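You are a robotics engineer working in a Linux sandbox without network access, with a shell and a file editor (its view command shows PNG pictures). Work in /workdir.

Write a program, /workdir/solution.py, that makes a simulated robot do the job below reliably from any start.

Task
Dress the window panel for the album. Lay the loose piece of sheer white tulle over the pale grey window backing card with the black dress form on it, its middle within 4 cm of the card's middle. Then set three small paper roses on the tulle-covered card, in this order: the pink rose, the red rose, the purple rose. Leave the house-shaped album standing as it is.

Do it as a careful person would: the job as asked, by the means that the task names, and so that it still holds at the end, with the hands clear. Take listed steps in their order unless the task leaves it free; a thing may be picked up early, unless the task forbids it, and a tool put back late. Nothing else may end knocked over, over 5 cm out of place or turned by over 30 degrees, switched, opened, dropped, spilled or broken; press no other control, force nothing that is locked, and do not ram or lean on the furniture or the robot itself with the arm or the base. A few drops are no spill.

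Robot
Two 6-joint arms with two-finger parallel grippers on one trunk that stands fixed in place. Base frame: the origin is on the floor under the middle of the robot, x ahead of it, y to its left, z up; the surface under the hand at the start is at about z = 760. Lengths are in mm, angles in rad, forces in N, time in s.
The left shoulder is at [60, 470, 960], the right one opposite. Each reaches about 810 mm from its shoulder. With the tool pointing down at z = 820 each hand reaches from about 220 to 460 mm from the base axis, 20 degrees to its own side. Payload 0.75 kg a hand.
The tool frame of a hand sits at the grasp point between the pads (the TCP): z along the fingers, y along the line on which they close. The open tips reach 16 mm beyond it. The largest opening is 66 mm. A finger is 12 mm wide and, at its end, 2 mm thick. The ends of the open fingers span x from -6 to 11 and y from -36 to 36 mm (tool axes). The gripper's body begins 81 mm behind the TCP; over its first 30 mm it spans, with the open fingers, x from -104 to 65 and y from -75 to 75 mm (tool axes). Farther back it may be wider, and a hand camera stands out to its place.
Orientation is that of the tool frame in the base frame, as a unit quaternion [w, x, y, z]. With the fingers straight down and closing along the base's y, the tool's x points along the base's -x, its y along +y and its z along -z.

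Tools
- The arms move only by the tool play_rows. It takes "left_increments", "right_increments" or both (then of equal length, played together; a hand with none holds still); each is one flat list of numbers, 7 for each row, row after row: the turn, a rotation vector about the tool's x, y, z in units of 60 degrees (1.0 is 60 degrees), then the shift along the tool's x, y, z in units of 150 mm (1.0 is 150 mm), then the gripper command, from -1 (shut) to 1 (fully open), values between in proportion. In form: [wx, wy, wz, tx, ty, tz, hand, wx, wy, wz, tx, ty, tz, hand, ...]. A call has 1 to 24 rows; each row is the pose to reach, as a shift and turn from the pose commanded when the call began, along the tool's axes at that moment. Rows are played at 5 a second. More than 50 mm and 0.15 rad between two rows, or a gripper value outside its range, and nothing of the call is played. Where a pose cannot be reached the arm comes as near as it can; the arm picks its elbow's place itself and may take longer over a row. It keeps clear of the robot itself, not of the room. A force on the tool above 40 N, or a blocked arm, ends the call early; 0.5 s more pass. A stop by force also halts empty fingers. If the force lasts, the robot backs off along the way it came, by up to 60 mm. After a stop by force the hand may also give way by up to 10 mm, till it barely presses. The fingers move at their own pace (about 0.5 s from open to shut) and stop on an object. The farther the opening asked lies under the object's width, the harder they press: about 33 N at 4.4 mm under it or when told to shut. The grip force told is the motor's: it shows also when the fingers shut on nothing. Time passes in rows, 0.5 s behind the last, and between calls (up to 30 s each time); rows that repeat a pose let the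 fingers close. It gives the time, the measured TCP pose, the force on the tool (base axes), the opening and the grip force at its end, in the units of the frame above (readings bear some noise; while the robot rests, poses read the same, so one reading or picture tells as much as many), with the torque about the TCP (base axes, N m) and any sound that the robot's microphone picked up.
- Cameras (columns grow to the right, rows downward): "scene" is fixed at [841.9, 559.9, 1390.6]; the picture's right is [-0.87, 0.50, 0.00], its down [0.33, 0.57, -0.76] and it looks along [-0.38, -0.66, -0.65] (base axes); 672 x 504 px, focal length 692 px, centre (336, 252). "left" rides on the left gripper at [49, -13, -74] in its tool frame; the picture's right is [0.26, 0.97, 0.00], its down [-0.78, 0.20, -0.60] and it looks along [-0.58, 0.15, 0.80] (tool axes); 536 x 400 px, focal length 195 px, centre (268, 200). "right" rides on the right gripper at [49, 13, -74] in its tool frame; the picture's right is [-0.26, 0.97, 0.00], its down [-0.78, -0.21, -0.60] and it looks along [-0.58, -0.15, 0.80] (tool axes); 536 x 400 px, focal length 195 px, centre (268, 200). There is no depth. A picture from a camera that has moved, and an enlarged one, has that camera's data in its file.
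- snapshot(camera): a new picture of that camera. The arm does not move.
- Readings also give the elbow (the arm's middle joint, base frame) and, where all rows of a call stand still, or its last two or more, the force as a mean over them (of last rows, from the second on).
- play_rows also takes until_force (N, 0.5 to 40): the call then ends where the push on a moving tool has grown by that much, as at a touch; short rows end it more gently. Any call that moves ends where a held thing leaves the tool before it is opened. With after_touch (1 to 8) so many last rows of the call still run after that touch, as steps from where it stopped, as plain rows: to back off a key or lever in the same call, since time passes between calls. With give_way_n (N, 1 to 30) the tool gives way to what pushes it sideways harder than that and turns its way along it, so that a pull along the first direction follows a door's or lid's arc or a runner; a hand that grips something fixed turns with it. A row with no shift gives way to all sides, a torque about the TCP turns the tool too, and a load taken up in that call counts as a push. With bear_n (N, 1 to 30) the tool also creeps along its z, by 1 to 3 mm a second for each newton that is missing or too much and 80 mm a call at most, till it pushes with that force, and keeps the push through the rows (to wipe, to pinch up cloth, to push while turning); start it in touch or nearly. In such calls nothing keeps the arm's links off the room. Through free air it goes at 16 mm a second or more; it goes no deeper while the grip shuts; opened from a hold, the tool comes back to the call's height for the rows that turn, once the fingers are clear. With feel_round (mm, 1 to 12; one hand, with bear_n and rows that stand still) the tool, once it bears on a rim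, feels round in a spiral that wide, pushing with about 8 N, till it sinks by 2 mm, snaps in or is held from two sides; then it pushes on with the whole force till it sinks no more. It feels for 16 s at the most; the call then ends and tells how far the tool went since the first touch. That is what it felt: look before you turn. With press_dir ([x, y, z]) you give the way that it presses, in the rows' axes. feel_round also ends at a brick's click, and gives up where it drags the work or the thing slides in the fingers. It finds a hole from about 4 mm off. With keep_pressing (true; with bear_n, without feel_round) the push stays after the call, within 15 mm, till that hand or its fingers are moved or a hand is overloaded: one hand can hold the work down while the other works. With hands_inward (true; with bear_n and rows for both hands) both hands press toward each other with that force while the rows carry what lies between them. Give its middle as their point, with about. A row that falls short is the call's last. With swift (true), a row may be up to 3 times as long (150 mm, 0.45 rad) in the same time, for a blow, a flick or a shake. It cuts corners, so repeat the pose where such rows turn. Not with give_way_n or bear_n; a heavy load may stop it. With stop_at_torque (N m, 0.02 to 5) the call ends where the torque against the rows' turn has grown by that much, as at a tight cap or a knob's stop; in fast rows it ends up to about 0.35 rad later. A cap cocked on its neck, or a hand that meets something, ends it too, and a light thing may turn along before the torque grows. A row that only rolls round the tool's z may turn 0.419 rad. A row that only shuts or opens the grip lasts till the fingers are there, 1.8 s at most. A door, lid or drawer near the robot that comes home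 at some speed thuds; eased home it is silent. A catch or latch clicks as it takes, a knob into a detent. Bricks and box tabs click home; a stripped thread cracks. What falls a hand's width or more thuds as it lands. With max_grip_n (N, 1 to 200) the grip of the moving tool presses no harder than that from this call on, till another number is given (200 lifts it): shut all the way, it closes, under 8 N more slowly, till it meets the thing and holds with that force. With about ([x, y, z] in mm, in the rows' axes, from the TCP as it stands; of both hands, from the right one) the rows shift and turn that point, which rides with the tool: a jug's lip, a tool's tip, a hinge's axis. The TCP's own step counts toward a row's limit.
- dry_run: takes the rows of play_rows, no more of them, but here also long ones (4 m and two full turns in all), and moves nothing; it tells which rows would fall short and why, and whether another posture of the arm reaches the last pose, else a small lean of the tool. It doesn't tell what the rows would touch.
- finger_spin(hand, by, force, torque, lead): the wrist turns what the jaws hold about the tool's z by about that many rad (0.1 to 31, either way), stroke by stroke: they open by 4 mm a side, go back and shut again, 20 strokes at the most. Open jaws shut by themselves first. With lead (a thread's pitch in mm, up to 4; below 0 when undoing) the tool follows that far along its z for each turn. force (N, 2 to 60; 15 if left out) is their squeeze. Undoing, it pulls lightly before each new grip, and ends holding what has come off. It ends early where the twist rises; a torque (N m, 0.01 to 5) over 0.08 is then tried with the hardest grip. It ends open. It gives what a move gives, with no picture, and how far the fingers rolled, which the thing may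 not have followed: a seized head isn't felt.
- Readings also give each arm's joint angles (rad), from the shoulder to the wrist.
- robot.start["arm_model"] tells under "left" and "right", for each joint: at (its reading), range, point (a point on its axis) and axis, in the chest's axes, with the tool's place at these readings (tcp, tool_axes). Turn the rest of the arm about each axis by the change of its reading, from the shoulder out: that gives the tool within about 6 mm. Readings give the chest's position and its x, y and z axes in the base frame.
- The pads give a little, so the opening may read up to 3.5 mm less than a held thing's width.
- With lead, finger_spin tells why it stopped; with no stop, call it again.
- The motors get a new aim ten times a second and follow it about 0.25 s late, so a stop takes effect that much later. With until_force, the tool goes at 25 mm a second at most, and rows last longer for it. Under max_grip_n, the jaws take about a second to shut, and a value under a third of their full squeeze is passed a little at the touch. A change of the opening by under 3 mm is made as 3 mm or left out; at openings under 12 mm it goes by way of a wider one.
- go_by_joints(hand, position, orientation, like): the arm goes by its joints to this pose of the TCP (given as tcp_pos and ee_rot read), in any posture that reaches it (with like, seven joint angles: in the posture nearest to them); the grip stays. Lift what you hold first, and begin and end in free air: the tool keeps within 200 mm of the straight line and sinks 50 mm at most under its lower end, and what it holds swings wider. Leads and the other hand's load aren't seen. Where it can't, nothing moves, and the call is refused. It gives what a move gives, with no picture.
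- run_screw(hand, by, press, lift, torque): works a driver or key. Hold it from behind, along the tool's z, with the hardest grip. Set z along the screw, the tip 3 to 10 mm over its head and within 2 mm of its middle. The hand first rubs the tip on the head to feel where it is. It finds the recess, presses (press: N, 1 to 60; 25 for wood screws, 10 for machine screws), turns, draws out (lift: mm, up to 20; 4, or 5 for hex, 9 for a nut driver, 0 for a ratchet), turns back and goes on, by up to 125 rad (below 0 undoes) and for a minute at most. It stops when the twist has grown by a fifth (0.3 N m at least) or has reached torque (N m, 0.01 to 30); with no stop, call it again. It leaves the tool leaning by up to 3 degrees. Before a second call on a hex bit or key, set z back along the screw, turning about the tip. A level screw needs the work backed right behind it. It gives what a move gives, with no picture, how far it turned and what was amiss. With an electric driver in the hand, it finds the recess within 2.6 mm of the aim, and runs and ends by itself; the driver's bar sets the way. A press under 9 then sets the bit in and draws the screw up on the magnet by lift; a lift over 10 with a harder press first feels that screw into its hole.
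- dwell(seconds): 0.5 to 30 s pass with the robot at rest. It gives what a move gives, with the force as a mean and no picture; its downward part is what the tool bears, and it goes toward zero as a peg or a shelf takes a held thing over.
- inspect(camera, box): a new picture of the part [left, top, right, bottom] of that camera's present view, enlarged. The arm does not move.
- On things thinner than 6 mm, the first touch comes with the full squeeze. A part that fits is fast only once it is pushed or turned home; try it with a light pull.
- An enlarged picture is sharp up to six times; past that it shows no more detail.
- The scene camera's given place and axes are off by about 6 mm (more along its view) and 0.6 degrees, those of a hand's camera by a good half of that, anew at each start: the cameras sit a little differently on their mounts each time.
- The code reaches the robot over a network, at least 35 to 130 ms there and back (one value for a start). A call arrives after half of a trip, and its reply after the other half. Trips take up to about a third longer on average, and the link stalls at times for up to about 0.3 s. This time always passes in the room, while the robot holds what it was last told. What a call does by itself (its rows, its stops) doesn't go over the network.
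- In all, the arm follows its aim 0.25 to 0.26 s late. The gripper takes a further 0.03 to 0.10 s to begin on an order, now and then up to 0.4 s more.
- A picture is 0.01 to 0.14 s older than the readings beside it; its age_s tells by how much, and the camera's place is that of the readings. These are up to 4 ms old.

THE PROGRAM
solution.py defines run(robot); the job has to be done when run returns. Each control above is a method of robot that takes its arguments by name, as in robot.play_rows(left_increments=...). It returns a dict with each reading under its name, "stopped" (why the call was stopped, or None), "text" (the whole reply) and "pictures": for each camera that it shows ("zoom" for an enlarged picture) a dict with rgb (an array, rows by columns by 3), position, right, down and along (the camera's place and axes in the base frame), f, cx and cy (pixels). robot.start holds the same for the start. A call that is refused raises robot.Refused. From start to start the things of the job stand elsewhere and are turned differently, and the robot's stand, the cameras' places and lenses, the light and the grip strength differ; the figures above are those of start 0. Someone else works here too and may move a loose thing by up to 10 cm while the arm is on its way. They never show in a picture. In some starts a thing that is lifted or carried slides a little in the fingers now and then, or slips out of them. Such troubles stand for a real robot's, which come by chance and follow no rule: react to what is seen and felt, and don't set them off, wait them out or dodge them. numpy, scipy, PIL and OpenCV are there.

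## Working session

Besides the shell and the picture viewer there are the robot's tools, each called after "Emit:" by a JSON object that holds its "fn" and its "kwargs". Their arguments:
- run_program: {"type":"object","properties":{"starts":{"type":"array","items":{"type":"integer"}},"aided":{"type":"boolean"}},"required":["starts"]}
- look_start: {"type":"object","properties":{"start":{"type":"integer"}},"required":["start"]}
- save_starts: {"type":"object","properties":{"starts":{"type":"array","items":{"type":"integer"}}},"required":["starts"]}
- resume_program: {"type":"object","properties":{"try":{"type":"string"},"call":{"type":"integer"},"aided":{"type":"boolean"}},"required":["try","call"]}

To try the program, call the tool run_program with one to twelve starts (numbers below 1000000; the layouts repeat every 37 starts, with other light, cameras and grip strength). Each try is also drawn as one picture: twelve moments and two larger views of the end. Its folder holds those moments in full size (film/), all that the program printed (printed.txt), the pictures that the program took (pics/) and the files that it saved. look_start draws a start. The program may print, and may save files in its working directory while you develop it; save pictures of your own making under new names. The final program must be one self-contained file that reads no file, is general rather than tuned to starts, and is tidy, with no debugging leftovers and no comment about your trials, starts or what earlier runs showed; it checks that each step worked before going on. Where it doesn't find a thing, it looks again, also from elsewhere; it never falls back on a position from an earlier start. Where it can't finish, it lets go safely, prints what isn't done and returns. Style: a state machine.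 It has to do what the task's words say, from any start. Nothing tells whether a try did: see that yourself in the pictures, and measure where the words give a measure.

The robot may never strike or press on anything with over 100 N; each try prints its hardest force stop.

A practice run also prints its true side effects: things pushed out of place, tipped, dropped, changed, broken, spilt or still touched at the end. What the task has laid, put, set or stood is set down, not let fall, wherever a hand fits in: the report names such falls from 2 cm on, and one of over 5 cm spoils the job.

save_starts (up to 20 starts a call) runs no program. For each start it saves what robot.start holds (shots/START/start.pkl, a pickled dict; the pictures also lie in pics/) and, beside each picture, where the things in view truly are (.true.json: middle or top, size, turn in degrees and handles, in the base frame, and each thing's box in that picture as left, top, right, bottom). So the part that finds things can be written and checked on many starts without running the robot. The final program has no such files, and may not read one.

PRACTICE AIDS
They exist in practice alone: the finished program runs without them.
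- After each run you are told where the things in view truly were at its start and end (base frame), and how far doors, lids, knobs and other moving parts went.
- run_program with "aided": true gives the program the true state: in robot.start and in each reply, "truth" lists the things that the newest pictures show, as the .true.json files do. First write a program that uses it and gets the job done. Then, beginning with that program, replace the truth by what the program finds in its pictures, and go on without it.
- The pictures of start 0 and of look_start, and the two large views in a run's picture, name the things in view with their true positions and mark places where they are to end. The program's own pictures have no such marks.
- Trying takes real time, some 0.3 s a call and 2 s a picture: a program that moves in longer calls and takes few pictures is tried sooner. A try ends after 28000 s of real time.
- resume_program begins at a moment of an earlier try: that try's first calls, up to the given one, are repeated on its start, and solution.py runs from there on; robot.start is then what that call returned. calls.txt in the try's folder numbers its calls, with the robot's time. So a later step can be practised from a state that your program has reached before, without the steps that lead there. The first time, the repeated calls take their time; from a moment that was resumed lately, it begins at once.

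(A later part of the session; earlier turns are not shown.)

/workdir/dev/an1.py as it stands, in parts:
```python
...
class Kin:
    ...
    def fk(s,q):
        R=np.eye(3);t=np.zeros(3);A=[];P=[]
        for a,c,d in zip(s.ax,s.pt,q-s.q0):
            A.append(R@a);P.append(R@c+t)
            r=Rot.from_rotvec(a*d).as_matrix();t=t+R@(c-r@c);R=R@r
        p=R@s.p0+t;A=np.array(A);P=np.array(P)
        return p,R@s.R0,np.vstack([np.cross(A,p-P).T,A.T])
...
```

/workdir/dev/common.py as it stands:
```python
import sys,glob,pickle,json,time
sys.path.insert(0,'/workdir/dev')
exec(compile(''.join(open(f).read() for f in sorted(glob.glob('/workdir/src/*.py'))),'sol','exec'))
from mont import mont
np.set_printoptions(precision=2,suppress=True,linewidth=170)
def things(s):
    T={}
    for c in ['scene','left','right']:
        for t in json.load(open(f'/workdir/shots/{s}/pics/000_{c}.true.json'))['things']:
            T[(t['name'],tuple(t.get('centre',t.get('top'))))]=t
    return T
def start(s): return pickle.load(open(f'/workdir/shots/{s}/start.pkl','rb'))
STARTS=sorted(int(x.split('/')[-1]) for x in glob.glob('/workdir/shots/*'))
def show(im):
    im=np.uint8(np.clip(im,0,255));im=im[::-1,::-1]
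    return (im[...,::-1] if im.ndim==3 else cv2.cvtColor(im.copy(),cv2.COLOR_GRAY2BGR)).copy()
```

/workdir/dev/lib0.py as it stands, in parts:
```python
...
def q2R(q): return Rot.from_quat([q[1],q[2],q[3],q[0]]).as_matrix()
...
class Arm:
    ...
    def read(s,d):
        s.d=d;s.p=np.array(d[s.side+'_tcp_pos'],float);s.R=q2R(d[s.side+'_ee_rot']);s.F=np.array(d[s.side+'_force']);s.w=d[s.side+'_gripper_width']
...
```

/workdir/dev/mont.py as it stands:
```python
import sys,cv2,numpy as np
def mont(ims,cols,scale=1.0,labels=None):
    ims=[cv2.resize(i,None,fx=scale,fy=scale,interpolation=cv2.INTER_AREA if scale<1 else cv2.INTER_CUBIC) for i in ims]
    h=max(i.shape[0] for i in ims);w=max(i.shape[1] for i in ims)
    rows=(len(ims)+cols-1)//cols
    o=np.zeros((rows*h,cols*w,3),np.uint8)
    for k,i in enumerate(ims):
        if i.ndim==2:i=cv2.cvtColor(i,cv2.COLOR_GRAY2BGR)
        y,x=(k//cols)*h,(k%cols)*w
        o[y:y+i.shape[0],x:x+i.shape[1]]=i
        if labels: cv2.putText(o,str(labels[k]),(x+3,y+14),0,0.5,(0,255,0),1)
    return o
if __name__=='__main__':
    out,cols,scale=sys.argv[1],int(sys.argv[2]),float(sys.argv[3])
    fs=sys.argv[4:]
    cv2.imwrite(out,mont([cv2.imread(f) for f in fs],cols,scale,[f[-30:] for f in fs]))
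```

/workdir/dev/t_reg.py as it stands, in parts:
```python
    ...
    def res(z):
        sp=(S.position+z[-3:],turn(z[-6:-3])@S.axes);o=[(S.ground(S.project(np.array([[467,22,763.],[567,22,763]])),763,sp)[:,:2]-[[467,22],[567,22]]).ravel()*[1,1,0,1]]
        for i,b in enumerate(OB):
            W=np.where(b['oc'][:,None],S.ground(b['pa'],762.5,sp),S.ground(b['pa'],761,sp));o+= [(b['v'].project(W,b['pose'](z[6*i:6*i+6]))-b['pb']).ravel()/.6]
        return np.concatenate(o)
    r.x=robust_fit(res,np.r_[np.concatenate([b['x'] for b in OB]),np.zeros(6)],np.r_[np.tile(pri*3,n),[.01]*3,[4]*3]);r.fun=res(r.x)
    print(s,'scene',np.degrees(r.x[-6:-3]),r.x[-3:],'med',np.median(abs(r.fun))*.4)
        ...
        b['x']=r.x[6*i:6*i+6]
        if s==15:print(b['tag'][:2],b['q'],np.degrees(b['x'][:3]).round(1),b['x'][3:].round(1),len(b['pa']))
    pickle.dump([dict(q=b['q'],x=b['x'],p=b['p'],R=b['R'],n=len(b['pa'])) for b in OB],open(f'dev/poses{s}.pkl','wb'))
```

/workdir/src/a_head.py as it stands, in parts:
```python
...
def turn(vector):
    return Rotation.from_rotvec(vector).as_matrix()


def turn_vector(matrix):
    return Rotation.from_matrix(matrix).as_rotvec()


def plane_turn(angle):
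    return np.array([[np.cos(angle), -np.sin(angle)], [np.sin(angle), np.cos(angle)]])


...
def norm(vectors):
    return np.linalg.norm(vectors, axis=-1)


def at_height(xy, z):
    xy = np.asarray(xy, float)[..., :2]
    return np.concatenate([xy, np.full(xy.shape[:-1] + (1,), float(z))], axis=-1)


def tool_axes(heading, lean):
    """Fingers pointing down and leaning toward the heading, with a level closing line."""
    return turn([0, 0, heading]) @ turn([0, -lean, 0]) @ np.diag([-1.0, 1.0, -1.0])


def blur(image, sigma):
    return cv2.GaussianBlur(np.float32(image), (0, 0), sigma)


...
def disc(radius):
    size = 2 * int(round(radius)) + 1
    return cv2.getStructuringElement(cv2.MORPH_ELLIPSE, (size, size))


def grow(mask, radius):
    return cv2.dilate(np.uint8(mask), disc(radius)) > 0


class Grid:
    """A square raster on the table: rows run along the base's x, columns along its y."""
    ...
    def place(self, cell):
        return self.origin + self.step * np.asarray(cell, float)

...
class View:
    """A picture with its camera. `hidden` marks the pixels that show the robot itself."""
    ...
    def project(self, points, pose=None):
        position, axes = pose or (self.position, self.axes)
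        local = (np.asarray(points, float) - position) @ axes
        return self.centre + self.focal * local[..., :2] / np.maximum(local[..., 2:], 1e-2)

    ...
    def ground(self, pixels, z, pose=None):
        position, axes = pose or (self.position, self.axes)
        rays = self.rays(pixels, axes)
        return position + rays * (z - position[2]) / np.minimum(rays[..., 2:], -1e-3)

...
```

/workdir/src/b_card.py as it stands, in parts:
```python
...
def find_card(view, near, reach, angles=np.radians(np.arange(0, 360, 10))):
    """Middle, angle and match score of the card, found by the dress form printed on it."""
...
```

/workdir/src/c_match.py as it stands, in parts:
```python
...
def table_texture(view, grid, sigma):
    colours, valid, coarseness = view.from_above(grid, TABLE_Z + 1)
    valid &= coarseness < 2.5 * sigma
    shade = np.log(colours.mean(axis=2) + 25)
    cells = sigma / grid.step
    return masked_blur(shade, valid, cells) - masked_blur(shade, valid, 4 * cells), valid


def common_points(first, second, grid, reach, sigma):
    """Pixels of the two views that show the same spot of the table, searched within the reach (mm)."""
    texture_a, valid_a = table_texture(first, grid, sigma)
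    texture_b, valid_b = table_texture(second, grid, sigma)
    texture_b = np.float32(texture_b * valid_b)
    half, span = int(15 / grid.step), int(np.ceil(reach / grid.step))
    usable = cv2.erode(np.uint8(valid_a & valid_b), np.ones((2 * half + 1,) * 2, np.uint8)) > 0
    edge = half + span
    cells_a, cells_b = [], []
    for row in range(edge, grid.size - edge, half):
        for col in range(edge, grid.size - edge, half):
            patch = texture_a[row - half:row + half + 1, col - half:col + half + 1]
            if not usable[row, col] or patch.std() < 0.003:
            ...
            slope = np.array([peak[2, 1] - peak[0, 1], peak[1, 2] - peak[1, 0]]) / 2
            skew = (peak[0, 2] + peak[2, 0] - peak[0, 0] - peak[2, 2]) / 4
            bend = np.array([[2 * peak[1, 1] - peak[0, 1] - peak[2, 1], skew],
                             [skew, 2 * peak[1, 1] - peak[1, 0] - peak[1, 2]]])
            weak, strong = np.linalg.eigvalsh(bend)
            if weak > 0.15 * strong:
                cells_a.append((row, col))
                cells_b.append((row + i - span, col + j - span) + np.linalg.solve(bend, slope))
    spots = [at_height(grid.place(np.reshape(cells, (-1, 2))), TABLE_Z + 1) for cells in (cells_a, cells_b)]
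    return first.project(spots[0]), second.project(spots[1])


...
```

```bash
cd /workdir; cat >> src/c_match.py <<'E'


def robust_fit(misfit, guess, spread, rounds=8):
    """Parameters with a zero-mean prior that make the misfit small, where outliers count little."""
    scaled = guess / spread
    for _ in range(rounds):
        error = misfit(scaled * spread)
        slopes = np.array([misfit((scaled + 1e-3 * unit) * spread) - error for unit in np.eye(len(spread))]) / 1e-3
        weighted = slopes / (1 + (error / 2) ** 2)
        scaled = scaled - np.linalg.solve(weighted @ slopes.T + np.eye(len(spread)), weighted @ error + scaled)
    return scaled * spread
E
python3 - <<'E'
s=open('dev/t_reg.py').read()
s=s.replace("o=[z[-6:-3]/.01,z[-3:]/8,(","o=[(").replace("[5,5,0,5]","[1,1,0,1]").replace("/.4,z[6*i:6*i+6]/pri/3]","/.6]")
s=s.replace("r=least_squares(res,np.r_[np.concatenate([b['x'] for b in OB]),np.zeros(6)],loss='cauchy',x_scale=np.tile(pri,n+1),max_nfev=30)","r.x=robust_fit(res,np.r_[np.concatenate([b['x'] for b in OB]),np.zeros(6)],np.r_[np.tile(pri*3,n),[.01]*3,[4]*3]);r.fun=res(r.x)")
s=s.replace("W=np.where(b['oc'][:,None],S.ground(b['pa'],763,sp),","W=np.where(b['oc'][:,None],S.ground(b['pa'],762.5,sp),").replace("if s!=15:print","if s==15:print")
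open('dev/t_reg.py','w').write(s)
E
python3 dev/t_reg.py
cat > dev/t_model.py <<'E'
from common import *
from an1 import Kin,q2R
for s in (21,15,11):
    P=[b for b in pickle.load(open(f'dev/poses{s}.pkl','rb')) if b['n']>60]
    K=Kin(start(s)['arm_model']['left'],np.array([0,0,960.]))
    def mis(z):
        o=[]
        for b in P:
            p0,R0,_=K.fk(b['q']);p1,R1,_=K.fk(b['q']+z[:6]+z[15:21]*(b['q']-[1,.6,1.4,0,1,.5]))
            R1=R1@turn(z[6:9]);p1=p1+R1@z[9:12]+z[12:15]
            o.append(np.r_[(turn_vector(R1@R0.T)-b['x'][:3])/.003,(p1-p0-b['x'][3:])/1])
        return np.concatenate(o)
    for name,sp in(('joint',np.r_[[.05]*6,[.006]*3,[3]*3,[1e-3]*3,[1e-6]*6]),('+mount',np.r_[[.05]*6,[.05]*3,[10]*3,[1e-3]*3,[1e-6]*6]),('+base',np.r_[[.05]*6,[.05]*3,[10]*3,[10]*3,[1e-6]*6]),('+gain',np.r_[[.05]*6,[.05]*3,[10]*3,[10]*3,[.02]*6])):
        z=robust_fit(mis,np.zeros(21),sp);e=mis(z).reshape(-1,6)
        print(s,name,'rms',np.sqrt((e**2).mean(0))*[.17,.17,.17,1,1,1],'q',np.degrees(z[:9]).round(1),z[9:15].round(1),(z[15:]*100).round(1) if name=='+gain' else '')
E
python3 dev/t_model.py
```

```text
21 scene [-0.34  0.49  0.2 ] [ 2.27  1.67 -8.36] med 0.11058304275926883
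15 scene [-0.26  0.69  0.18] [ 7.39  4.93 -6.23] med 0.13964203116677254
do [0.91 0.36 1.59 0.   1.17 0.21] [-0.4 -0.7 -4.9] [-0.5 -6.8 -3.4] 173
do [0.83 0.56 1.26 0.   1.3  0.13] [-0.5 -0.6 -4.9] [-1.  -5.7 -3.2] 190
do [ 1.03  0.67  1.14 -0.    1.32  1.02] [-0.5 -0.5 -4.9] [ 0.4 -4.9 -3.4] 108
do [ 1.03  0.67  1.14 -0.01  1.32 -0.53] [-0.4 -0.7 -4.8] [-0.6 -6.7 -3.5] 153
fa [ 1.07  0.67  1.24 -0.01  1.24  0.02] [-0.6 -0.4 -4.9] [ 0.7 -6.  -3.2] 158
do [ 1.07  0.69  1.27 -0.01  1.17  0.03] [-0.6 -0.4 -4.9] [ 0.9 -5.5 -2.7] 128
up [ 1.08  0.68  1.24 -0.01  1.25  0.03] [-0.7 -0.3 -4.9] [ 0.8 -5.7 -3.3] 164
fa [ 1.08  0.46  1.72 -0.04  0.56  0.07] [ 0.5 -2.1 -4.5] [ 0.5 -5.7 -1.1] 102
do [ 1.08  0.48  1.74 -0.05  0.48  0.07] [ 0.5 -2.  -4.5] [ 0.9 -5.1 -0.6] 82
up [ 1.08  0.44  1.72 -0.04  0.58  0.07] [ 0.5 -2.2 -4.5] [ 0.2 -5.9 -1.4] 107
do [ 1.18  0.52  1.67 -0.46  0.64  0.98] [ 1.2 -0.9 -4.9] [-0.5 -4.6 -1.2] 105
do [ 1.23  0.62  1.49 -0.53  0.94  1.53] [ 1.5  0.7 -4.9] [-0.  -5.1 -0.6] 65
do [ 1.08  0.69  1.27 -0.01  1.16  1.08] [-0.5 -0.4 -4.9] [ 0.7 -4.7 -2. ] 69
do [ 0.97  0.6   1.5  -0.1   0.69  0.24] [ 0.8 -1.9 -4.7] [-1.2 -4.7 -1.4] 121
do [ 0.83  0.61  1.57  0.01  0.35 -0.01] [ 1.6 -2.9 -4.1] [-2.1 -3.3  0.1] 112
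up [ 0.83  0.58  1.55  0.01  0.43 -0.01] [ 1.5 -2.8 -4.2] [-2.3 -3.8 -0.1] 134
do [ 0.63  0.3   2.09  0.17  0.22 -0.23] [ 2.6 -2.2 -4.4] [-2.5 -5.3  2.3] 68
do [ 0.6   0.43  1.76  0.14  0.8  -0.72] [ 0.5 -1.2 -5.1] [-0.6 -5.9  0.2] 105
do [ 0.78  0.25  1.91 -0.    0.96  0.09] [-0.3 -0.7 -4.9] [-1.2 -7.6 -2.2] 124
do [ 0.4   0.11  2.37  0.78  0.54 -1.66] [ 2.5 -3.2 -4.3] [-2.1 -6.2  2.6] 20
do [ 0.3   0.73  1.21  0.47  1.11 -1.46] [ 0.6 -2.6 -4.4] [-1.7 -6.1 -1.2] 49
11 scene [-0.02  0.54  0.19] [ 6.11  1.25 -3.76] med 0.09880989367695747
21 joint rms [0.18 0.21 0.1  0.43 0.7  0.9 ] q [-1.4 -0.8  1.   5.1 -0.9 -1.3 -0.   0.1  0. ] [ 0.5  0.9  2.9 -0.   0.  -0. ] 
21 +mount rms [0.17 0.2  0.1  0.44 0.7  0.93] q [-1.4 -0.9  1.   5.1 -0.9 -0.7 -0.   0.2  0.7] [ 0.5  0.9  3.2 -0.   0.  -0. ] 
21 +base rms [0.14 0.2  0.1  0.45 0.66 0.74] q [-1.8 -0.4  0.3  5.  -0.8 -0.8  0.1  0.3  0.8] [-0.1  1.4  2.7 -5.2  0.4 -0. ] 
21 +gain rms [0.12 0.19 0.12 0.35 0.39 0.68] q [-1.8  0.2 -0.3  5.  -0.8 -0.8  0.1  0.3  0.8] [-0.   1.5  2.4 -6.8  2.1  1.8] [-1.  -0.6 -0.1 -0.4 -0.1 -0.3]
15 joint rms [0.24 0.22 0.14 1.72 0.98 0.79] q [ 0.2  0.3  0.2 -0.1 -1.3 -4.6 -0.1  0.1  0.1] [-2.2 -1.2 -0.4 -0.  -0.  -0. ] 
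15 +mount rms [0.24 0.22 0.14 1.73 0.98 0.79] q [ 0.2  0.2  0.3 -0.1 -1.3 -2.3 -0.1  0.1  2.3] [-2.3 -1.3 -0.5 -0.  -0.  -0. ] 
15 +base rms [0.2  0.22 0.14 0.92 1.   0.93] q [-0.3 -0.4  1.  -0.2 -1.3 -2.6  0.1  0.1  2.6] [-1.6  0.6  0.  -3.8 -6.5 -1.5] 
15 +gain rms [0.17 0.19 0.08 0.63 0.4  0.69] q [-0.5  0.5  0.6 -0.1 -1.9 -2.7  0.   0.1  2.7] [-0.9  0.5 -0.5 -6.  -5.6  3.7] [-1.7 -1.3 -1.  -0.7 -0.4 -0.1]
11 joint rms [0.16 0.19 0.12 0.8  0.59 0.77] q [-1.3 -0.9  0.6  4.5 -0.1 -1.4  0.3 -0.3  0. ] [ 2.5 -2.9 -2.3  0.   0.  -0. ] 
11 +mount rms [0.16 0.21 0.12 0.78 0.57 0.77] q [-1.3 -0.9  0.5  4.5 -0.1 -0.7  0.4 -0.3  0.7] [ 2.6 -3.1 -2.6  0.   0.  -0. ] 
11 +base rms [0.15 0.21 0.1  0.5  0.52 0.78] q [-1.  -0.8  0.2  4.5  0.1 -0.6  0.3 -0.3  0.6] [ 2.1 -4.3 -4.3  2.   3.5 -2.6] 
11 +gain rms [0.12 0.17 0.07 0.48 0.41 0.84] q [-1.2  0.  -0.4  4.6 -0.1 -0.7  0.3 -0.3  0.7] [ 2.  -4.4 -4.4 -0.9  4.5  1.2] [-0.7 -0.9 -0.  -0.7  0.4  0. ]
```

```bash
cd /workdir; cat > dev/t_tips.py <<'E'
from common import *
from an1 import q2R
A=[];B=[]
for s in (21,15,11):
    L=pickle.load(open(f'runs/006_start{s}/log.pkl','rb'))
    for e in L[1:]:
        if 'left_ee_rot' in e: last=e
        if 'left' not in e['pictures']: continue
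        w=last['left_gripper_width']
        if not(last['tag']=='w' and round(w) in(40,0) or last['tag']=='up' and last['cp'][0]==450): continue
        v=View(e['pictures']['left']);p=np.array(last['left_tcp_pos']);R=q2R(last['left_ee_rot'])
        im=cv2.resize(v.rgb[130:200,190:360,::-1],None,fx=3.15,fy=3.15,interpolation=cv2.INTER_CUBIC)
        for sy in(-1,1):
            for x in(-6,0,6):
                u=(v.project(p+R@[x,sy*w/2,16])+.5-[190,130])*3.15;cv2.circle(im,(int(u[0]),int(u[1])),2,(0,0,255),-1)
        A.append(im)
        if s==15:B.append(np.uint8(255*(v.rgb[...,::-1]/255)**.6))
cv2.imwrite('dev/m1.png',np.vstack([mont(A,3),mont(B,3)]))
E
python3 dev/t_tips.py
```

```text
(no output)
```

View /workdir/dev/m1.png

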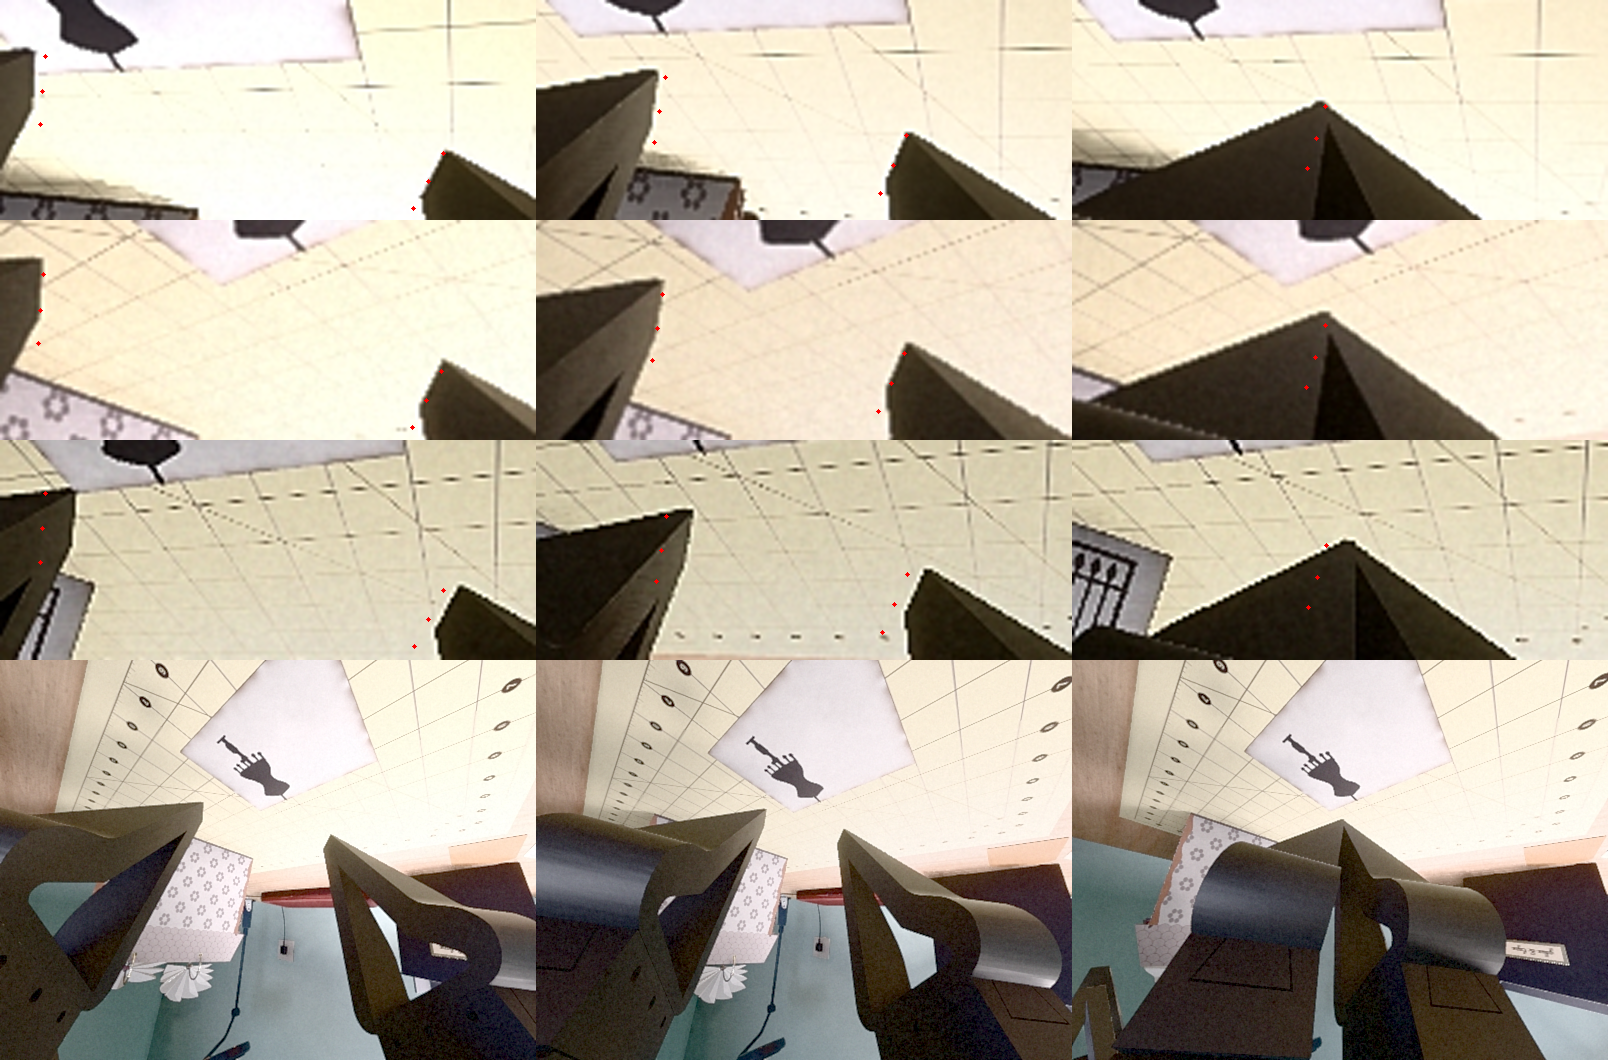

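```bash
cd /workdir; cat > src/f_kin.py <<'E'


# ---------------------------------------------------------------- the arm

TOOL_IN_WRIST = np.array([[0.0, 0.0, 1.0], [0.0, 1.0, 0.0], [-1.0, 0.0, 0.0]])


def about(axis, angle):
    i, j = (axis + 1) % 3, (axis + 2) % 3
    matrix = np.eye(3)
    matrix[i, i] = matrix[j, j] = np.cos(angle)
    matrix[j, i] = np.sin(angle)
    matrix[i, j] = -matrix[j, i]
    return matrix


class Linkage:
    """Joints: waist, upper arm's dip, elbow's bend, forearm's roll, wrist's bend, tool's roll."""

    def __init__(self, start, side):
        model = start["arm_model"][side]
        points = np.array(model["point"], float)
        self.shoulder = points[1] + start["chest position"]
        self.upper = norm(points[3] - points[1])
        self.fore = norm(points[5] - points[3])
        self.hand = norm(model["tcp"] - points[5])

    def pose(self, joints):
        upper = about(2, joints[0]) @ about(1, joints[1])
        fore = upper @ about(1, joints[2])
        axes = fore @ about(0, joints[3]) @ about(1, joints[4]) @ about(0, joints[5]) @ TOOL_IN_WRIST
        return self.shoulder + self.upper * upper[:, 0] + self.fore * fore[:, 0] + self.hand * axes[:, 2], axes

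    def joints(self, position, axes):
        wrist = position - self.hand * axes[:, 2] - self.shoulder
        waist = np.arctan2(wrist[1], wrist[0])
        cosine = (wrist @ wrist - self.upper ** 2 - self.fore ** 2) / (2 * self.upper * self.fore)
        elbow = np.arccos(np.clip(cosine, -1, 1))
        dip = -np.arctan2(wrist[2], norm(wrist[:2]))
        dip -= np.arctan2(self.fore * np.sin(elbow), self.upper + self.fore * np.cos(elbow))
        rest = (about(2, waist) @ about(1, dip + elbow)).T @ axes @ TOOL_IN_WRIST.T
        return np.array([waist, dip, elbow, np.arctan2(rest[1, 0], -rest[2, 0]),
                         np.arccos(np.clip(rest[0, 0], -1, 1)), np.arctan2(rest[0, 1], rest[0, 2])])
E
cat > dev/t_lag.py <<'E'
from common import *
from an1 import q2R
for run in ['005_start0','005_start37','006_start21','006_start15','006_start11']:
    L=[e for e in pickle.load(open(f'runs/{run}/log.pkl','rb')) if 'left_ee_rot' in e]
    K=Linkage(L[0],'left')
    q=np.array([K.joints(np.array(e['left_tcp_pos']),q2R(e['left_ee_rot'])) for e in L]);c=np.array([K.joints(e['cp'],e['cR']) for e in L])
    if run[-2:]=='t0':print(q[30],L[30]['left_joint angles'])
    lead=(c-q)[1:]*1000;dq=np.diff(q,axis=0);o=[]
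    for j in range(6):
        a=lead[dq[:,j]>.01,j];b=lead[dq[:,j]<-.01,j];o.append(f"{a.mean():.0f}~{a.std():.0f}/{b.mean():.0f}~{b.std():.0f}")
    r=np.array([norm((np.array(e['left_tcp_pos'])-200*q2R(e['left_ee_rot'])[:,2]-K.shoulder)[:2]) for e in L])[1:]
    print(run,'  '.join(o),np.polyfit((r[dq[:,1]>.01]-450)/100,lead[dq[:,1]>.01,1],1),np.polyfit((r[dq[:,1]<-.01]-450)/100,lead[dq[:,1]<-.01,1],1))
# fingertip corners in the start pictures
def corners(v,p,R,w):
    g=cv2.resize(blur(v.rgb.mean(2),.5),None,fx=3,fy=3,interpolation=cv2.INTER_CUBIC);o=[]
    for sy in(-1,1):
        u=v.project(p+R@[6,sy*w/2,16]);x0,y0=np.int32((u-16)*3);c=g[y0:y0+96,x0:x0+96]
        lo,hi=np.percentile(c,[3,80])
        if hi<150 or lo>70: return None
        m=cv2.morphologyEx(np.uint8(c<(lo+hi)/2),cv2.MORPH_OPEN,disc(2));n,lab,st,_=cv2.connectedComponentsWithStats(m);k=1+st[1:,4].argmax()
        yy,xx=np.nonzero(lab==k);i=np.argmax(-yy-sy*xx*.6);o.append((np.array([xx[i]+x0,yy[i]+y0])-1)/3-u)
    return np.ravel(o)
for h in('left','right'):
    o=[]
    for s in STARTS:
        d=start(s);r=corners(View(d['pictures'][h]),np.array(d[h+'_tcp_pos']),q2R(d[h+'_ee_rot']),66)
        if r is not None:o.append(r)
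    print(h,len(o),np.median(o,0),np.std(o,0))
E
python3 dev/t_lag.py
```

```text
[-1.23 -0.76  1.29  0.53  0.94 -1.53] [1.232, 0.618, 0.0, 1.487, -0.525, 0.939, 1.527]
005_start0 3~1/-2~1  14~2/-23~7  6~4/-12~3  -2~12/1~10  2~4/-6~3  3~8/-1~8 [-2.26 13.43] [ -8.45 -28.37]
005_start37 2~2/-2~2  12~3/-27~6  8~5/-10~4  2~11/3~11  2~5/-6~5  0~8/-4~9 [-2.22 11.72] [ -6.93 -30.1 ]
006_start21 40~77/26~32  48~101/24~70  -63~143/-58~175  -269~295/-72~164  9~107/19~105  297~209/458~344 [-74.62  41.91] [-60.2  -19.45]
006_start15 2~2/-3~2  12~2/-21~7  7~3/-9~4  -5~8/4~6  3~5/-6~4  0~6/1~6 [-2.4  12.39] [ -6.65 -23.43]
006_start11 51~70/20~35  32~104/8~77  -7~135/13~152  -251~248/-138~123  -40~101/-41~101  313~198/372~292 [-85.63  38.7 ] [-68.69 -33.72]
left 11 [-4.06 -4.97  0.83 -4.56] [5.66 3.4  7.69 2.9 ]
right 18 [-5.06 -3.81 -0.1  -4.53] [5.9  6.15 4.84 5.56]
```

```bash
cd /workdir; python3 - <<'E'
import sys;sys.path.insert(0,'dev')
from common import *
from an1 import q2R
for run in ['006_start21','006_start11','006_start15']:
    L=[e for e in pickle.load(open(f'runs/{run}/log.pkl','rb')) if 'left_ee_rot' in e]
    for i,e in enumerate(L):
        if 7<=i<11 or e['stopped']: print(run[-2:],i,e['tag'],e['clock'],e['cp'],e['left_tcp_pos']-e['cp'],np.degrees(turn_vector(q2R(e['left_ee_rot'])@e['cR'].T)),e['stopped'],[k for k in e if k not in L[1]])
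E
sed -n 14,20p runs/006_start21/calls.txt | cut -c1-400
```

```text
21 7 down 11.4 [330.  20. 880.] [3.8 1.6 6.8] [-0.11 -0.8  -0.34] None []
21 8 far 14.4 [330.  20. 910.] [ 14.2  14.8 -14.4] [ 1.95 -0.16 19.79] None ['left hand out of reach, approached as far as the arm can']
21 9 down 15.4 [330.  20. 880.] [16.7  5.3  4.9] [-0.73 -1.06 17.82] None []
21 10 far 17.2 [304.  17. 860.] [ 5.1 -7.   4.3] [-0.42 -0.95 14.1 ] None []
11 7 down 12.2 [330.  20. 880.] [3.1 0.2 7.2] [-0.23 -0.69 -0.11] None []
11 8 far 15.8 [358.   43.  899.5] [0. 0. 0.] [ 2.44 -0.65 12.34] stopped in row 14 (left hand): the arm was blocked (hand on the other arm); the commanded pose is now the measured one ['stops so far', 'stopped in row 14 (left hand)']
11 9 down 17.1 [330.  20. 880.] [26.2  7.1 11.8] [ 1.3  -1.3  16.58] None ['stops so far']
11 10 far 19.1 [304.  17. 860.] [  8.7 -12.1   6.8] [ 1.73 -1.13 12.31] None ['stops so far']
15 7 down 11.7 [330.  20. 880.] [2.9 0.1 7.4] [-0.46 -0.46 -0.11] None []
15 8 far 15.1 [330.  20. 910.] [  0.5   2.8 -11.3] [1.38 0.24 0.49] None []
15 9 down 16.0 [330.  20. 880.] [ 2.8 -1.3  7.1] [-0.32 -0.81  0.4 ] None []
15 10 far 17.8 [304.  17. 860.] [ 2.6  1.2 -2.8] [ 0.36 -0.07 -0.41] None []
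14 11.4 s play_rows
15 11.5 s snapshot
16 14.4 s play_rows
17 15.4 s play_rows
18 15.5 s snapshot
19 17.2 s play_rows
20 17.3 s snapshot
```

```bash
cd /workdir; cat > src/g_arm.py <<'E'


TIP = np.array([2.5, 0.0, 16.0])
TIP_HALF_WIDTH = 6.0
ROWS_PER_CALL = 24


class Arm:
    """One arm, moved by the true place of its fingertips, with the joints' errors and friction made up for."""

    def __init__(self, robot, side):
        self.robot, self.side = robot, side
        self.linkage = Linkage(robot.start, side)
        self.joint_error = np.zeros(6)
        self.lead_trim = np.zeros((2, 6))
        self.asked_opening = FULL_OPENING
        self.take_in(robot.start)
        self.aim = self.reading
        camera = View(robot.start["pictures"][side])
        position, axes = self.reading
        self.mount = (camera.position - position) @ axes, axes.T @ camera.axes

    def take_in(self, reply):
        w, x, y, z = reply[self.side + "_ee_rot"]
        self.reading = np.array(reply[self.side + "_tcp_pos"], float), Rotation.from_quat([x, y, z, w]).as_matrix()
        self.joints = self.linkage.joints(*self.reading)
        self.opening = reply[self.side + "_gripper_width"]

    @property
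    def axes(self):
        return self.linkage.pose(self.joints + self.joint_error)[1]

    @property
    def tip(self):
        position, axes = self.linkage.pose(self.joints + self.joint_error)
        return position + axes @ TIP

    def leads(self, joints):
        """How far each joint's aim has to lie ahead for the joint to turn backward, or forward."""
        lever = (self.linkage.upper * np.cos(joints[1]) + self.linkage.fore * np.cos(joints[1] + joints[2])) / 450
        backward = [-0.0025, 0.005 - 0.033 * lever, -0.011, -0.003, -0.006, -0.002]
        forward = [0.0025, 0.023 - 0.010 * lever, 0.007, 0.003, 0.003, 0.002]
        return np.array([backward, forward]) + self.lead_trim

    def play(self, aims, **options):
        """Play the aims (poses as the motors read them). False if the arm was stopped or fell short."""
        for first in range(0, len(aims), ROWS_PER_CALL):
            chunk = aims[first:first + ROWS_PER_CALL]
            origin, frame = self.aim
            rows = [np.r_[turn_vector(frame.T @ axes) / (np.pi / 3), (position - origin) @ frame / 150,
                          2 * self.asked_opening / FULL_OPENING - 1] for position, axes in chunk]
            reply = self.robot.play_rows(**{self.side + "_increments": np.ravel(rows).tolist()}, **options)
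            self.take_in(reply)
            if reply["stopped"] or "out of reach" in reply["text"]:
                note("halted", reply["text"].split("\n")[-2:])
                self.aim = self.reading
                return False
            self.aim = chunk[-1]
        return True

    def follow(self, path):
        """Follow a list of true joint angles, one for each row."""
        begin = last = self.joints
        backward, forward = self.leads(last)
        share = np.clip((self.linkage.joints(*self.aim) - last - backward) / (forward - backward), 0, 1)
        aims = [self.aim]
        for joints in np.array(path) - self.joint_error:
            backward, forward = self.leads(joints)
            share = np.clip(share + (joints - last) / 0.002, 0, 1)
            aims += between(aims[-1], self.linkage.pose(joints + backward + share * (forward - backward)), 48, 0.14)
            last = joints
        if not self.play(aims[1:] + aims[-1:]):
            return False
        return True

    def move(self, tip, axes, pace=25.0):
        """Go straight to the pose at this pace (mm a row)."""
        poses = between((self.tip, self.axes), (np.asarray(tip, float), axes), pace, 0.1)
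        return self.follow([self.linkage.joints(point - frame @ TIP, frame) for point, frame in poses])

    def grip(self, opening, force=200.0, rows=2):
        self.asked_opening = opening
        return self.play([self.aim] * rows, max_grip_n=force)


def between(begin, end, shift, angle):
    """Poses after the first up to the second, no farther apart than the shift and the angle."""
    swing = turn_vector(begin[1].T @ end[1])
    count = int(max(1, np.ceil(norm(end[0] - begin[0]) / shift), np.ceil(norm(swing) / angle)))
    return [(begin[0] + part * (end[0] - begin[0]), begin[1] @ turn(part * swing))
            for part in np.arange(1, count + 1) / count]
E
cat > src/h_eyes.py <<'E'


# ---------------------------------------------------------------- cameras and their calibration

def tip_corners(opening):
    """The fingertips' corners that stand out most in a hand picture, in the tool frame."""
    return np.array([TIP + [TIP_HALF_WIDTH, side * (opening / 2 + 1.2), 0] for side in (-1, 1)])


def find_tip_corners(view, expected):
    """Pixels of the two dark fingertips' corners, or None unless both stand against something bright."""
    grey = cv2.resize(blur(view.rgb.mean(axis=2), 0.5), None, fx=3, fy=3, interpolation=cv2.INTER_CUBIC)
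    corners = []
    for side, pixel in zip((-1, 1), expected):
        left, top = np.int32(3 * (pixel - 18))
        crop = grey[top:top + 108, left:left + 108]
        dark, bright = np.percentile(crop, [1, 80])
        if bright < 110 or dark > 0.45 * bright:
            return None
        finger = cv2.morphologyEx(np.uint8(crop < (dark + bright) / 2), cv2.MORPH_OPEN, disc(2))
        count, labels, stats, _ = cv2.connectedComponentsWithStats(finger)
        if count < 2:
            return None
        rows, cols = np.nonzero(labels == 1 + stats[1:, cv2.CC_STAT_AREA].argmax())
        apex = np.argmax(-rows - 0.6 * side * cols)
        if not (3 < rows[apex] < 104 and 3 < cols[apex] < 104):
            return None
        corners.append((np.array([left + cols[apex], top + rows[apex]]) - 1) / 3)
    return np.array(corners)


class Eyes:
    """Takes pictures, and fits the errors of joints and cameras so that all pictures agree on the table."""

    JOINTS, MOUNT_TURN, MOUNT_SHIFT = slice(0, 6), slice(6, 9), slice(9, 12)
    SCENE_TURN, SCENE_SHIFT = slice(12, 15), slice(15, 18)
    SPREAD = np.r_[np.radians([1.2, 1, 1, 4, 2.5, 4]), [0.006] * 3, [3.0] * 3, [0.01] * 3, [7.0] * 3]

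    def __init__(self, robot, arm):
        self.robot, self.arm = robot, arm
        self.errors = np.zeros(len(self.SPREAD))
        self.ties = []
        self.tip_sightings = []
        self.overview = self.adopt(robot.start["pictures"]["scene"])

    def mount(self, errors):
        position, axes = self.arm.mount
        return position + errors[self.MOUNT_SHIFT], turn(errors[self.MOUNT_TURN]) @ axes

    def camera_pose(self, view, errors):
        if view.joints is None:
            return view.stated[0] + errors[self.SCENE_SHIFT], turn(errors[self.SCENE_TURN]) @ view.stated[1]
        position, axes = self.arm.linkage.pose(view.joints + errors[self.JOINTS])
        offset, mount_axes = self.mount(errors)
        return position + axes @ offset, axes @ mount_axes

    def adopt(self, picture, on_hand=False):
        view = View(picture)
        view.stated, view.joints, view.opening = (view.position, view.axes), None, self.arm.opening
        if on_hand:
            axes = view.axes @ self.arm.mount[1].T
            view.joints = self.arm.linkage.joints(view.position - axes @ self.arm.mount[0], axes)
        return self.correct(view)

    def correct(self, view):
        view.position, view.axes = self.camera_pose(view, self.errors)
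        if view.joints is not None:
            view.hidden = self.fingers_in(view)
        return view

    def fingers_in(self, view):
        mask = np.zeros(view.rgb.shape[:2], np.uint8)
        for side in (-1, 1):
            edges = np.array([[8.5, 0, 16], [20, 36, -40], [-22, 0, -50], [-4, 0, 16]]) + [0, view.opening / 2, 0]
            apex, outer, inner, heel = view.project(edges * [1, side, 1], self.mount(self.errors))
            outer, inner = apex + 5 * (outer - apex), heel + 5 * (inner - heel)
            cv2.fillPoly(mask, [np.int32([apex, outer, outer + [0, 900], inner, heel])], 1)
        return grow(mask, 3 if self.tip_sightings else 10)

    def hand(self):
        return self.adopt(self.robot.snapshot(camera=self.arm.side)["pictures"][self.arm.side], on_hand=True)

    def scene(self):
        return self.adopt(self.robot.snapshot(camera="scene")["pictures"]["scene"])

    def zoom(self, xy, radius):
        """An enlarged scene picture that takes in this radius (mm) round a spot of the table."""
        overview, spot = self.correct(self.overview), at_height(xy, TABLE_Z)
        size = np.array(overview.rgb.shape[1::-1], float)
        half = size * np.clip(overview.focal * radius / norm(spot - overview.position) / size[1], 1 / 12, 0.49)
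        middle = np.clip(overview.project(spot), half, size - half)
        box = [int(edge) for edge in np.r_[middle - half, middle + half]]
        return self.adopt(self.robot.inspect(camera="scene", box=box)["pictures"]["zoom"])

    def misfit(self, errors):
        poses = {view: self.camera_pose(view, errors) for view in {view for tie in self.ties for view in tie[:2]}}
        parts = [np.zeros(0)]
        for first, second, pixels_a, pixels_b, tolerance in self.ties:
            gap = first.ground(pixels_a, TABLE_Z + 1.3, poses[first]) - second.ground(pixels_b, TABLE_Z + 1.3, poses[second])
            parts.append(gap[:, :2].ravel() / tolerance)
        for view, pixels in self.tip_sightings:
            parts.append((view.project(tip_corners(view.opening), self.mount(errors)) - pixels).ravel() / 0.7)
        return np.concatenate(parts)

    def refit(self, views, rounds=6):
        self.errors = robust_fit(self.misfit, self.errors, self.SPREAD, rounds)
        self.arm.joint_error = self.errors[self.JOINTS]
        for view in views:
            self.correct(view)

    def note_fingertips(self, view):
        pixels = find_tip_corners(view, view.project(tip_corners(view.opening), self.mount(self.errors)))
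        if pixels is not None:
            self.tip_sightings.append((view, pixels))

    def tie_by_card(self, first, card_a, second, card_b):
        marks = np.array([[35, FORM_OFFSET], [-25, FORM_OFFSET]])
        pixels = [view.project(at_height(middle + marks @ plane_turn(angle).T, CARD_Z))
                  for view, (middle, angle, _) in ((first, card_a), (second, card_b))]
        self.ties.append((first, second, *pixels, 3.0))

    def tie_by_texture(self, views, centre):
        """Refit on ever more and finer matches between the views; gives the number of them that agree."""
        for half, reach, sigma, tolerance in ((130, 11, 3.0, 3.0), (200, 7, 2.0, 1.5), (200, 4, 1.5, 1.0)):
            grid = Grid(centre, half, 1.25)
            textures = [table_texture(view, grid, sigma) for view in views]
            ties = []
            for a in range(len(views)):
                for b in range(a):
                    spots_a, spots_b = common_spots(textures[a], textures[b], grid, reach)
                    if len(spots_a) >= 6:
                        keep = np.unique(np.linspace(0, len(spots_a) - 1, 16).astype(int))
                        ties.append((views[a], views[b], views[a].project(spots_a[keep]), views[b].project(spots_b[keep]), tolerance))
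            if not ties:
                return 0
            self.ties = ties
            self.refit(views)
        return int((np.abs(self.misfit(self.errors)) < 1.5).sum()) // 2
E
python3 - <<'E'
s=open('src/c_match.py').read()
s=s.replace('''def common_points(first, second, grid, reach, sigma):
    """Pixels of the two views that show the same spot of the table, searched within the reach (mm)."""
    texture_a, valid_a = table_texture(first, grid, sigma)
    texture_b, valid_b = table_texture(second, grid, sigma)
''','''def common_spots(first, second, grid, reach):
    """Where two textures show the same spots of the table, searched within the reach (mm)."""
    (texture_a, valid_a), (texture_b, valid_b) = first, second
''').replace('''    spots = [at_height(grid.place(np.reshape(cells, (-1, 2))), TABLE_Z + 1) for cells in (cells_a, cells_b)]
    return first.project(spots[0]), second.project(spots[1])
''','''    return [at_height(grid.place(np.reshape(cells, (-1, 2))), TABLE_Z + 1) for cells in (cells_a, cells_b)]
''')
open('src/c_match.py','w').write(s)
E
cat > dev/devlog.py <<'E'


import pickle
np.set_printoptions(precision=1,suppress=True,linewidth=200)
_LOG=open('log.txt','w')
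def note(*a):
    print(*[round(float(x),2) if isinstance(x,(float,np.floating)) else x for x in a],file=_LOG,flush=True)
E
cat > dev/e3.py <<'E'
def tt(robot):
    for t in robot.last['truth']:
        if t['name']=='tulle piece': return t
class Spy:
    def __init__(s,r): s.r=r;s.start=r.start;s.last=r.start;s.Refused=r.Refused
    def __getattr__(s,n):
        def f(**k):
            s.last=getattr(s.r,n)(**k);return s.last
        return f
def prep(robot):
    o=Arm(robot,'right');o.move(at_height(o.tip,1050),o.axes,35);o.move([330,-470,1050],tool_axes(0,0),35)
    a=Arm(robot,'left');E=Eyes(robot,a)
    card=find_card(E.overview,[450,0],300)
    S=E.zoom(card[0],190);V=[S];c=card[0]
    for off,h,l,z in(([-70,50],-45,10,890),([-130,0],-10,15,860),([-70,120],-80,20,850),([-50,60],-48,35,830)):
        a.move(at_height(c+off,z),tool_axes(np.radians(h),np.radians(l)))
        v=E.hand();V.append(v);E.note_fingertips(v)
        cs=find_card(S,c,40,[card[1]]);cv=find_card(v,c,50,card[1]+np.radians([-10,0,10]))
        note('card',cs,cv,len(E.tip_sightings))
        if cv[2]>.7:E.tie_by_card(S,cs,v,cv);E.refit(V)
        note(np.degrees(E.errors[:6]),E.errors[9:12])
    n=E.tie_by_texture(V,c);note('cal',n,len(E.misfit(E.errors))//2,np.degrees(E.errors[:6]),E.errors[9:12],find_card(S,c,40,[card[1]]))
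    return a,E,V
def run(robot):
    robot=Spy(robot);a,E,V=prep(robot)
    for h,l,w,dep,off in[(-60,0,30,6,(0,0)),(-60,25,30,6,(0,0)),(-60,25,45,6,(0,0)),(-60,25,18,6,(0,0)),(-60,25,30,2,(0,0)),(-60,25,30,12,(0,0)),(-20,25,30,6,(0,0))]:
        R=tool_axes(np.radians(h),np.radians(l));c=np.array(tt(robot)['centre'][:2])+off;z0=760+6*np.sin(np.radians(l))
        a.asked_opening=w
        a.move(at_height(c,z0+40),R);a.move(at_height(c,z0+12),R,15);note('hover',a.tip-at_height(c,z0+12))
        a.move(at_height(c,z0-dep),R,5);note('TRY',h,l,w,dep,'down',a.tip-at_height(c,z0),'roll',np.degrees(a.axes[2,1]),robot.last['left_force'])
        V.append(E.hand())
        a.grip(0,rows=3);note(' shut',a.opening,a.tip-at_height(c,z0));V.append(E.hand())
        a.move(at_height(c,z0+35),R,8);note(' up',a.opening,a.tip-at_height(c,z0+35));V.append(E.hand());V.append(E.zoom(c,90));t=tt(robot);note(' T',t['centre'],t['top_z'],t['lies_open'],[x[2] for x in t['own_corners']])
        a.move(at_height(c,z0+3),R,8);a.grip(w);a.move(at_height(c,z0+35),R,8);V.append(E.hand());t=tt(robot);note(' T',t['centre'],t['top_z'],t['lies_open'])
    pickle.dump([v.__dict__ for v in V],open('views.pkl','wb'))
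E
cat src/*.py dev/devlog.py dev/e3.py > solution.py; python3 -c "import ast;ast.parse(open('solution.py').read())"
```

```text
(no output)
```

Emit:
{"fn": "run_program", "kwargs": {"starts": [21], "aided": true}}

```text
start 21: the program ran to its end; ended at 136 s after 102 calls; force stops 0; side effects: none; picture: runs/007_start21/film.png
truly, at the start (base frame, mm): tulle piece middle [304.0, 17.0, 763.0], its own corners [[258.0, 71.0, 760.0], [266.0, -36.0, 760.0], [348.0, -36.0, 760.0], [340.0, 71.0, 760.0]], 100% lying open; window backing top [467.0, 22.0, 763.0], turned -92.0 degrees; paper rose middle [340.0, 215.0, 764.0], turned 113.0 degrees; paper rose middle [568.0, 324.0, 764.0], turned -54.0 degrees; paper rose middle [397.0, 228.0, 764.0], turned -57.0 degrees; mini album middle [645.0, -120.0, 865.0], turned 94.0 degrees; window backing middle [467.0, 22.0, 762.0], turned -90.0 degrees; craft mat top [527.0, -68.0, 761.0], turned -90.0 degrees; dotted album page middle [643.0, -121.0, 850.0], turned to 1.4 degrees (shut 0.0, open 255.0); flowered album page middle [661.0, -123.0, 850.0], turned to 9.3 degrees (shut 0.0, open 255.0); small tulle bow middle [691.0, -80.0, 969.0], its own corners [[699.0, -104.0, 994.0], [698.0, -83.0, 998.0], [699.0, -59.0, 994.0], [698.0, -114.0, 986.0]], 23% lying open; striped album page middle [666.0, -126.0, 847.0], turned to 7.9 degrees (shut 0.0, open 255.0); large tulle bow middle [687.0, -171.0, 955.0], its own corners [[691.0, -113.0, 946.0], [690.0, -183.0, 977.0], [693.0, -199.0, 923.0], [685.0, -224.0, 931.0]], 33% lying open; album cover middle [697.0, -125.0, 859.0], turned to 24.3 degrees (shut 0.0, open 255.0); card tag middle [758.0, 230.0, 761.0], turned -92.0 degrees; card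 tag middle [763.0, 306.0, 761.0], turned -86.0 degrees
truly, at the end (base frame, mm): tulle piece middle [309.0, 22.0, 772.0], its own corners [[280.0, 78.0, 785.0], [269.0, -15.0, 773.0], [334.0, -37.0, 784.0], [336.0, 61.0, 792.0]], 84% lying open; window backing top [467.0, 22.0, 763.0], turned -92.0 degrees; paper rose middle [340.0, 215.0, 764.0], turned 113.0 degrees; paper rose middle [568.0, 324.0, 764.0], turned -54.0 degrees; paper rose middle [397.0, 228.0, 764.0], turned -57.0 degrees; mini album middle [645.0, -120.0, 865.0], turned 94.0 degrees; window backing middle [467.0, 22.0, 762.0], turned -90.0 degrees; craft mat top [527.0, -68.0, 761.0], turned -90.0 degrees; dotted album page middle [643.0, -121.0, 850.0], turned to 1.4 degrees (shut 0.0, open 255.0); flowered album page middle [661.0, -123.0, 850.0], turned to 9.3 degrees (shut 0.0, open 255.0); striped album page middle [666.0, -126.0, 847.0], turned to 7.9 degrees (shut 0.0, open 255.0); album cover middle [697.0, -125.0, 859.0], turned to 24.3 degrees (shut 0.0, open 255.0); small tulle bow middle [691.0, -80.0, 969.0], its own corners [[699.0, -104.0, 994.0], [698.0, -83.0, 998.0], [699.0, -59.0, 994.0], [698.0, -114.0, 986.0]], 23% lying open; large tulle bow knot middle [678.0, -167.0, 953.0], turned to -0.3 degrees (shut 0.0, open 188.0)
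truly, parts that move: dotted album page turns from 0 (shut) to 255 (open) degrees: 1.4 at the start, 1.4 to 1.4 on the way, 1.4 at the end; flowered album page turns from 0 (shut) to 255 (open) degrees: 9.3 at the start, 9.3 to 9.3 on the way, 9.3 at the end; striped album page turns from 0 (shut) to 255 (open) degrees: 7.9 at the start, 7.9 to 7.9 on the way, 7.9 at the end; album cover turns from 0 (shut) to 255 (open) degrees: 24.3 at the start, 24.3 to 24.3 on the way, 24.3 at the end; small tulle bow knot turns from 0 (shut) to 188 (open) degrees: -0.1 at the start, -0.1 to -0.1 on the way, -0.1 at the end; large tulle bow knot turns from 0 (shut) to 188 (open) degrees: -0.3 at the start, -0.3 to -0.3 on the way, -0.3 at the end
```

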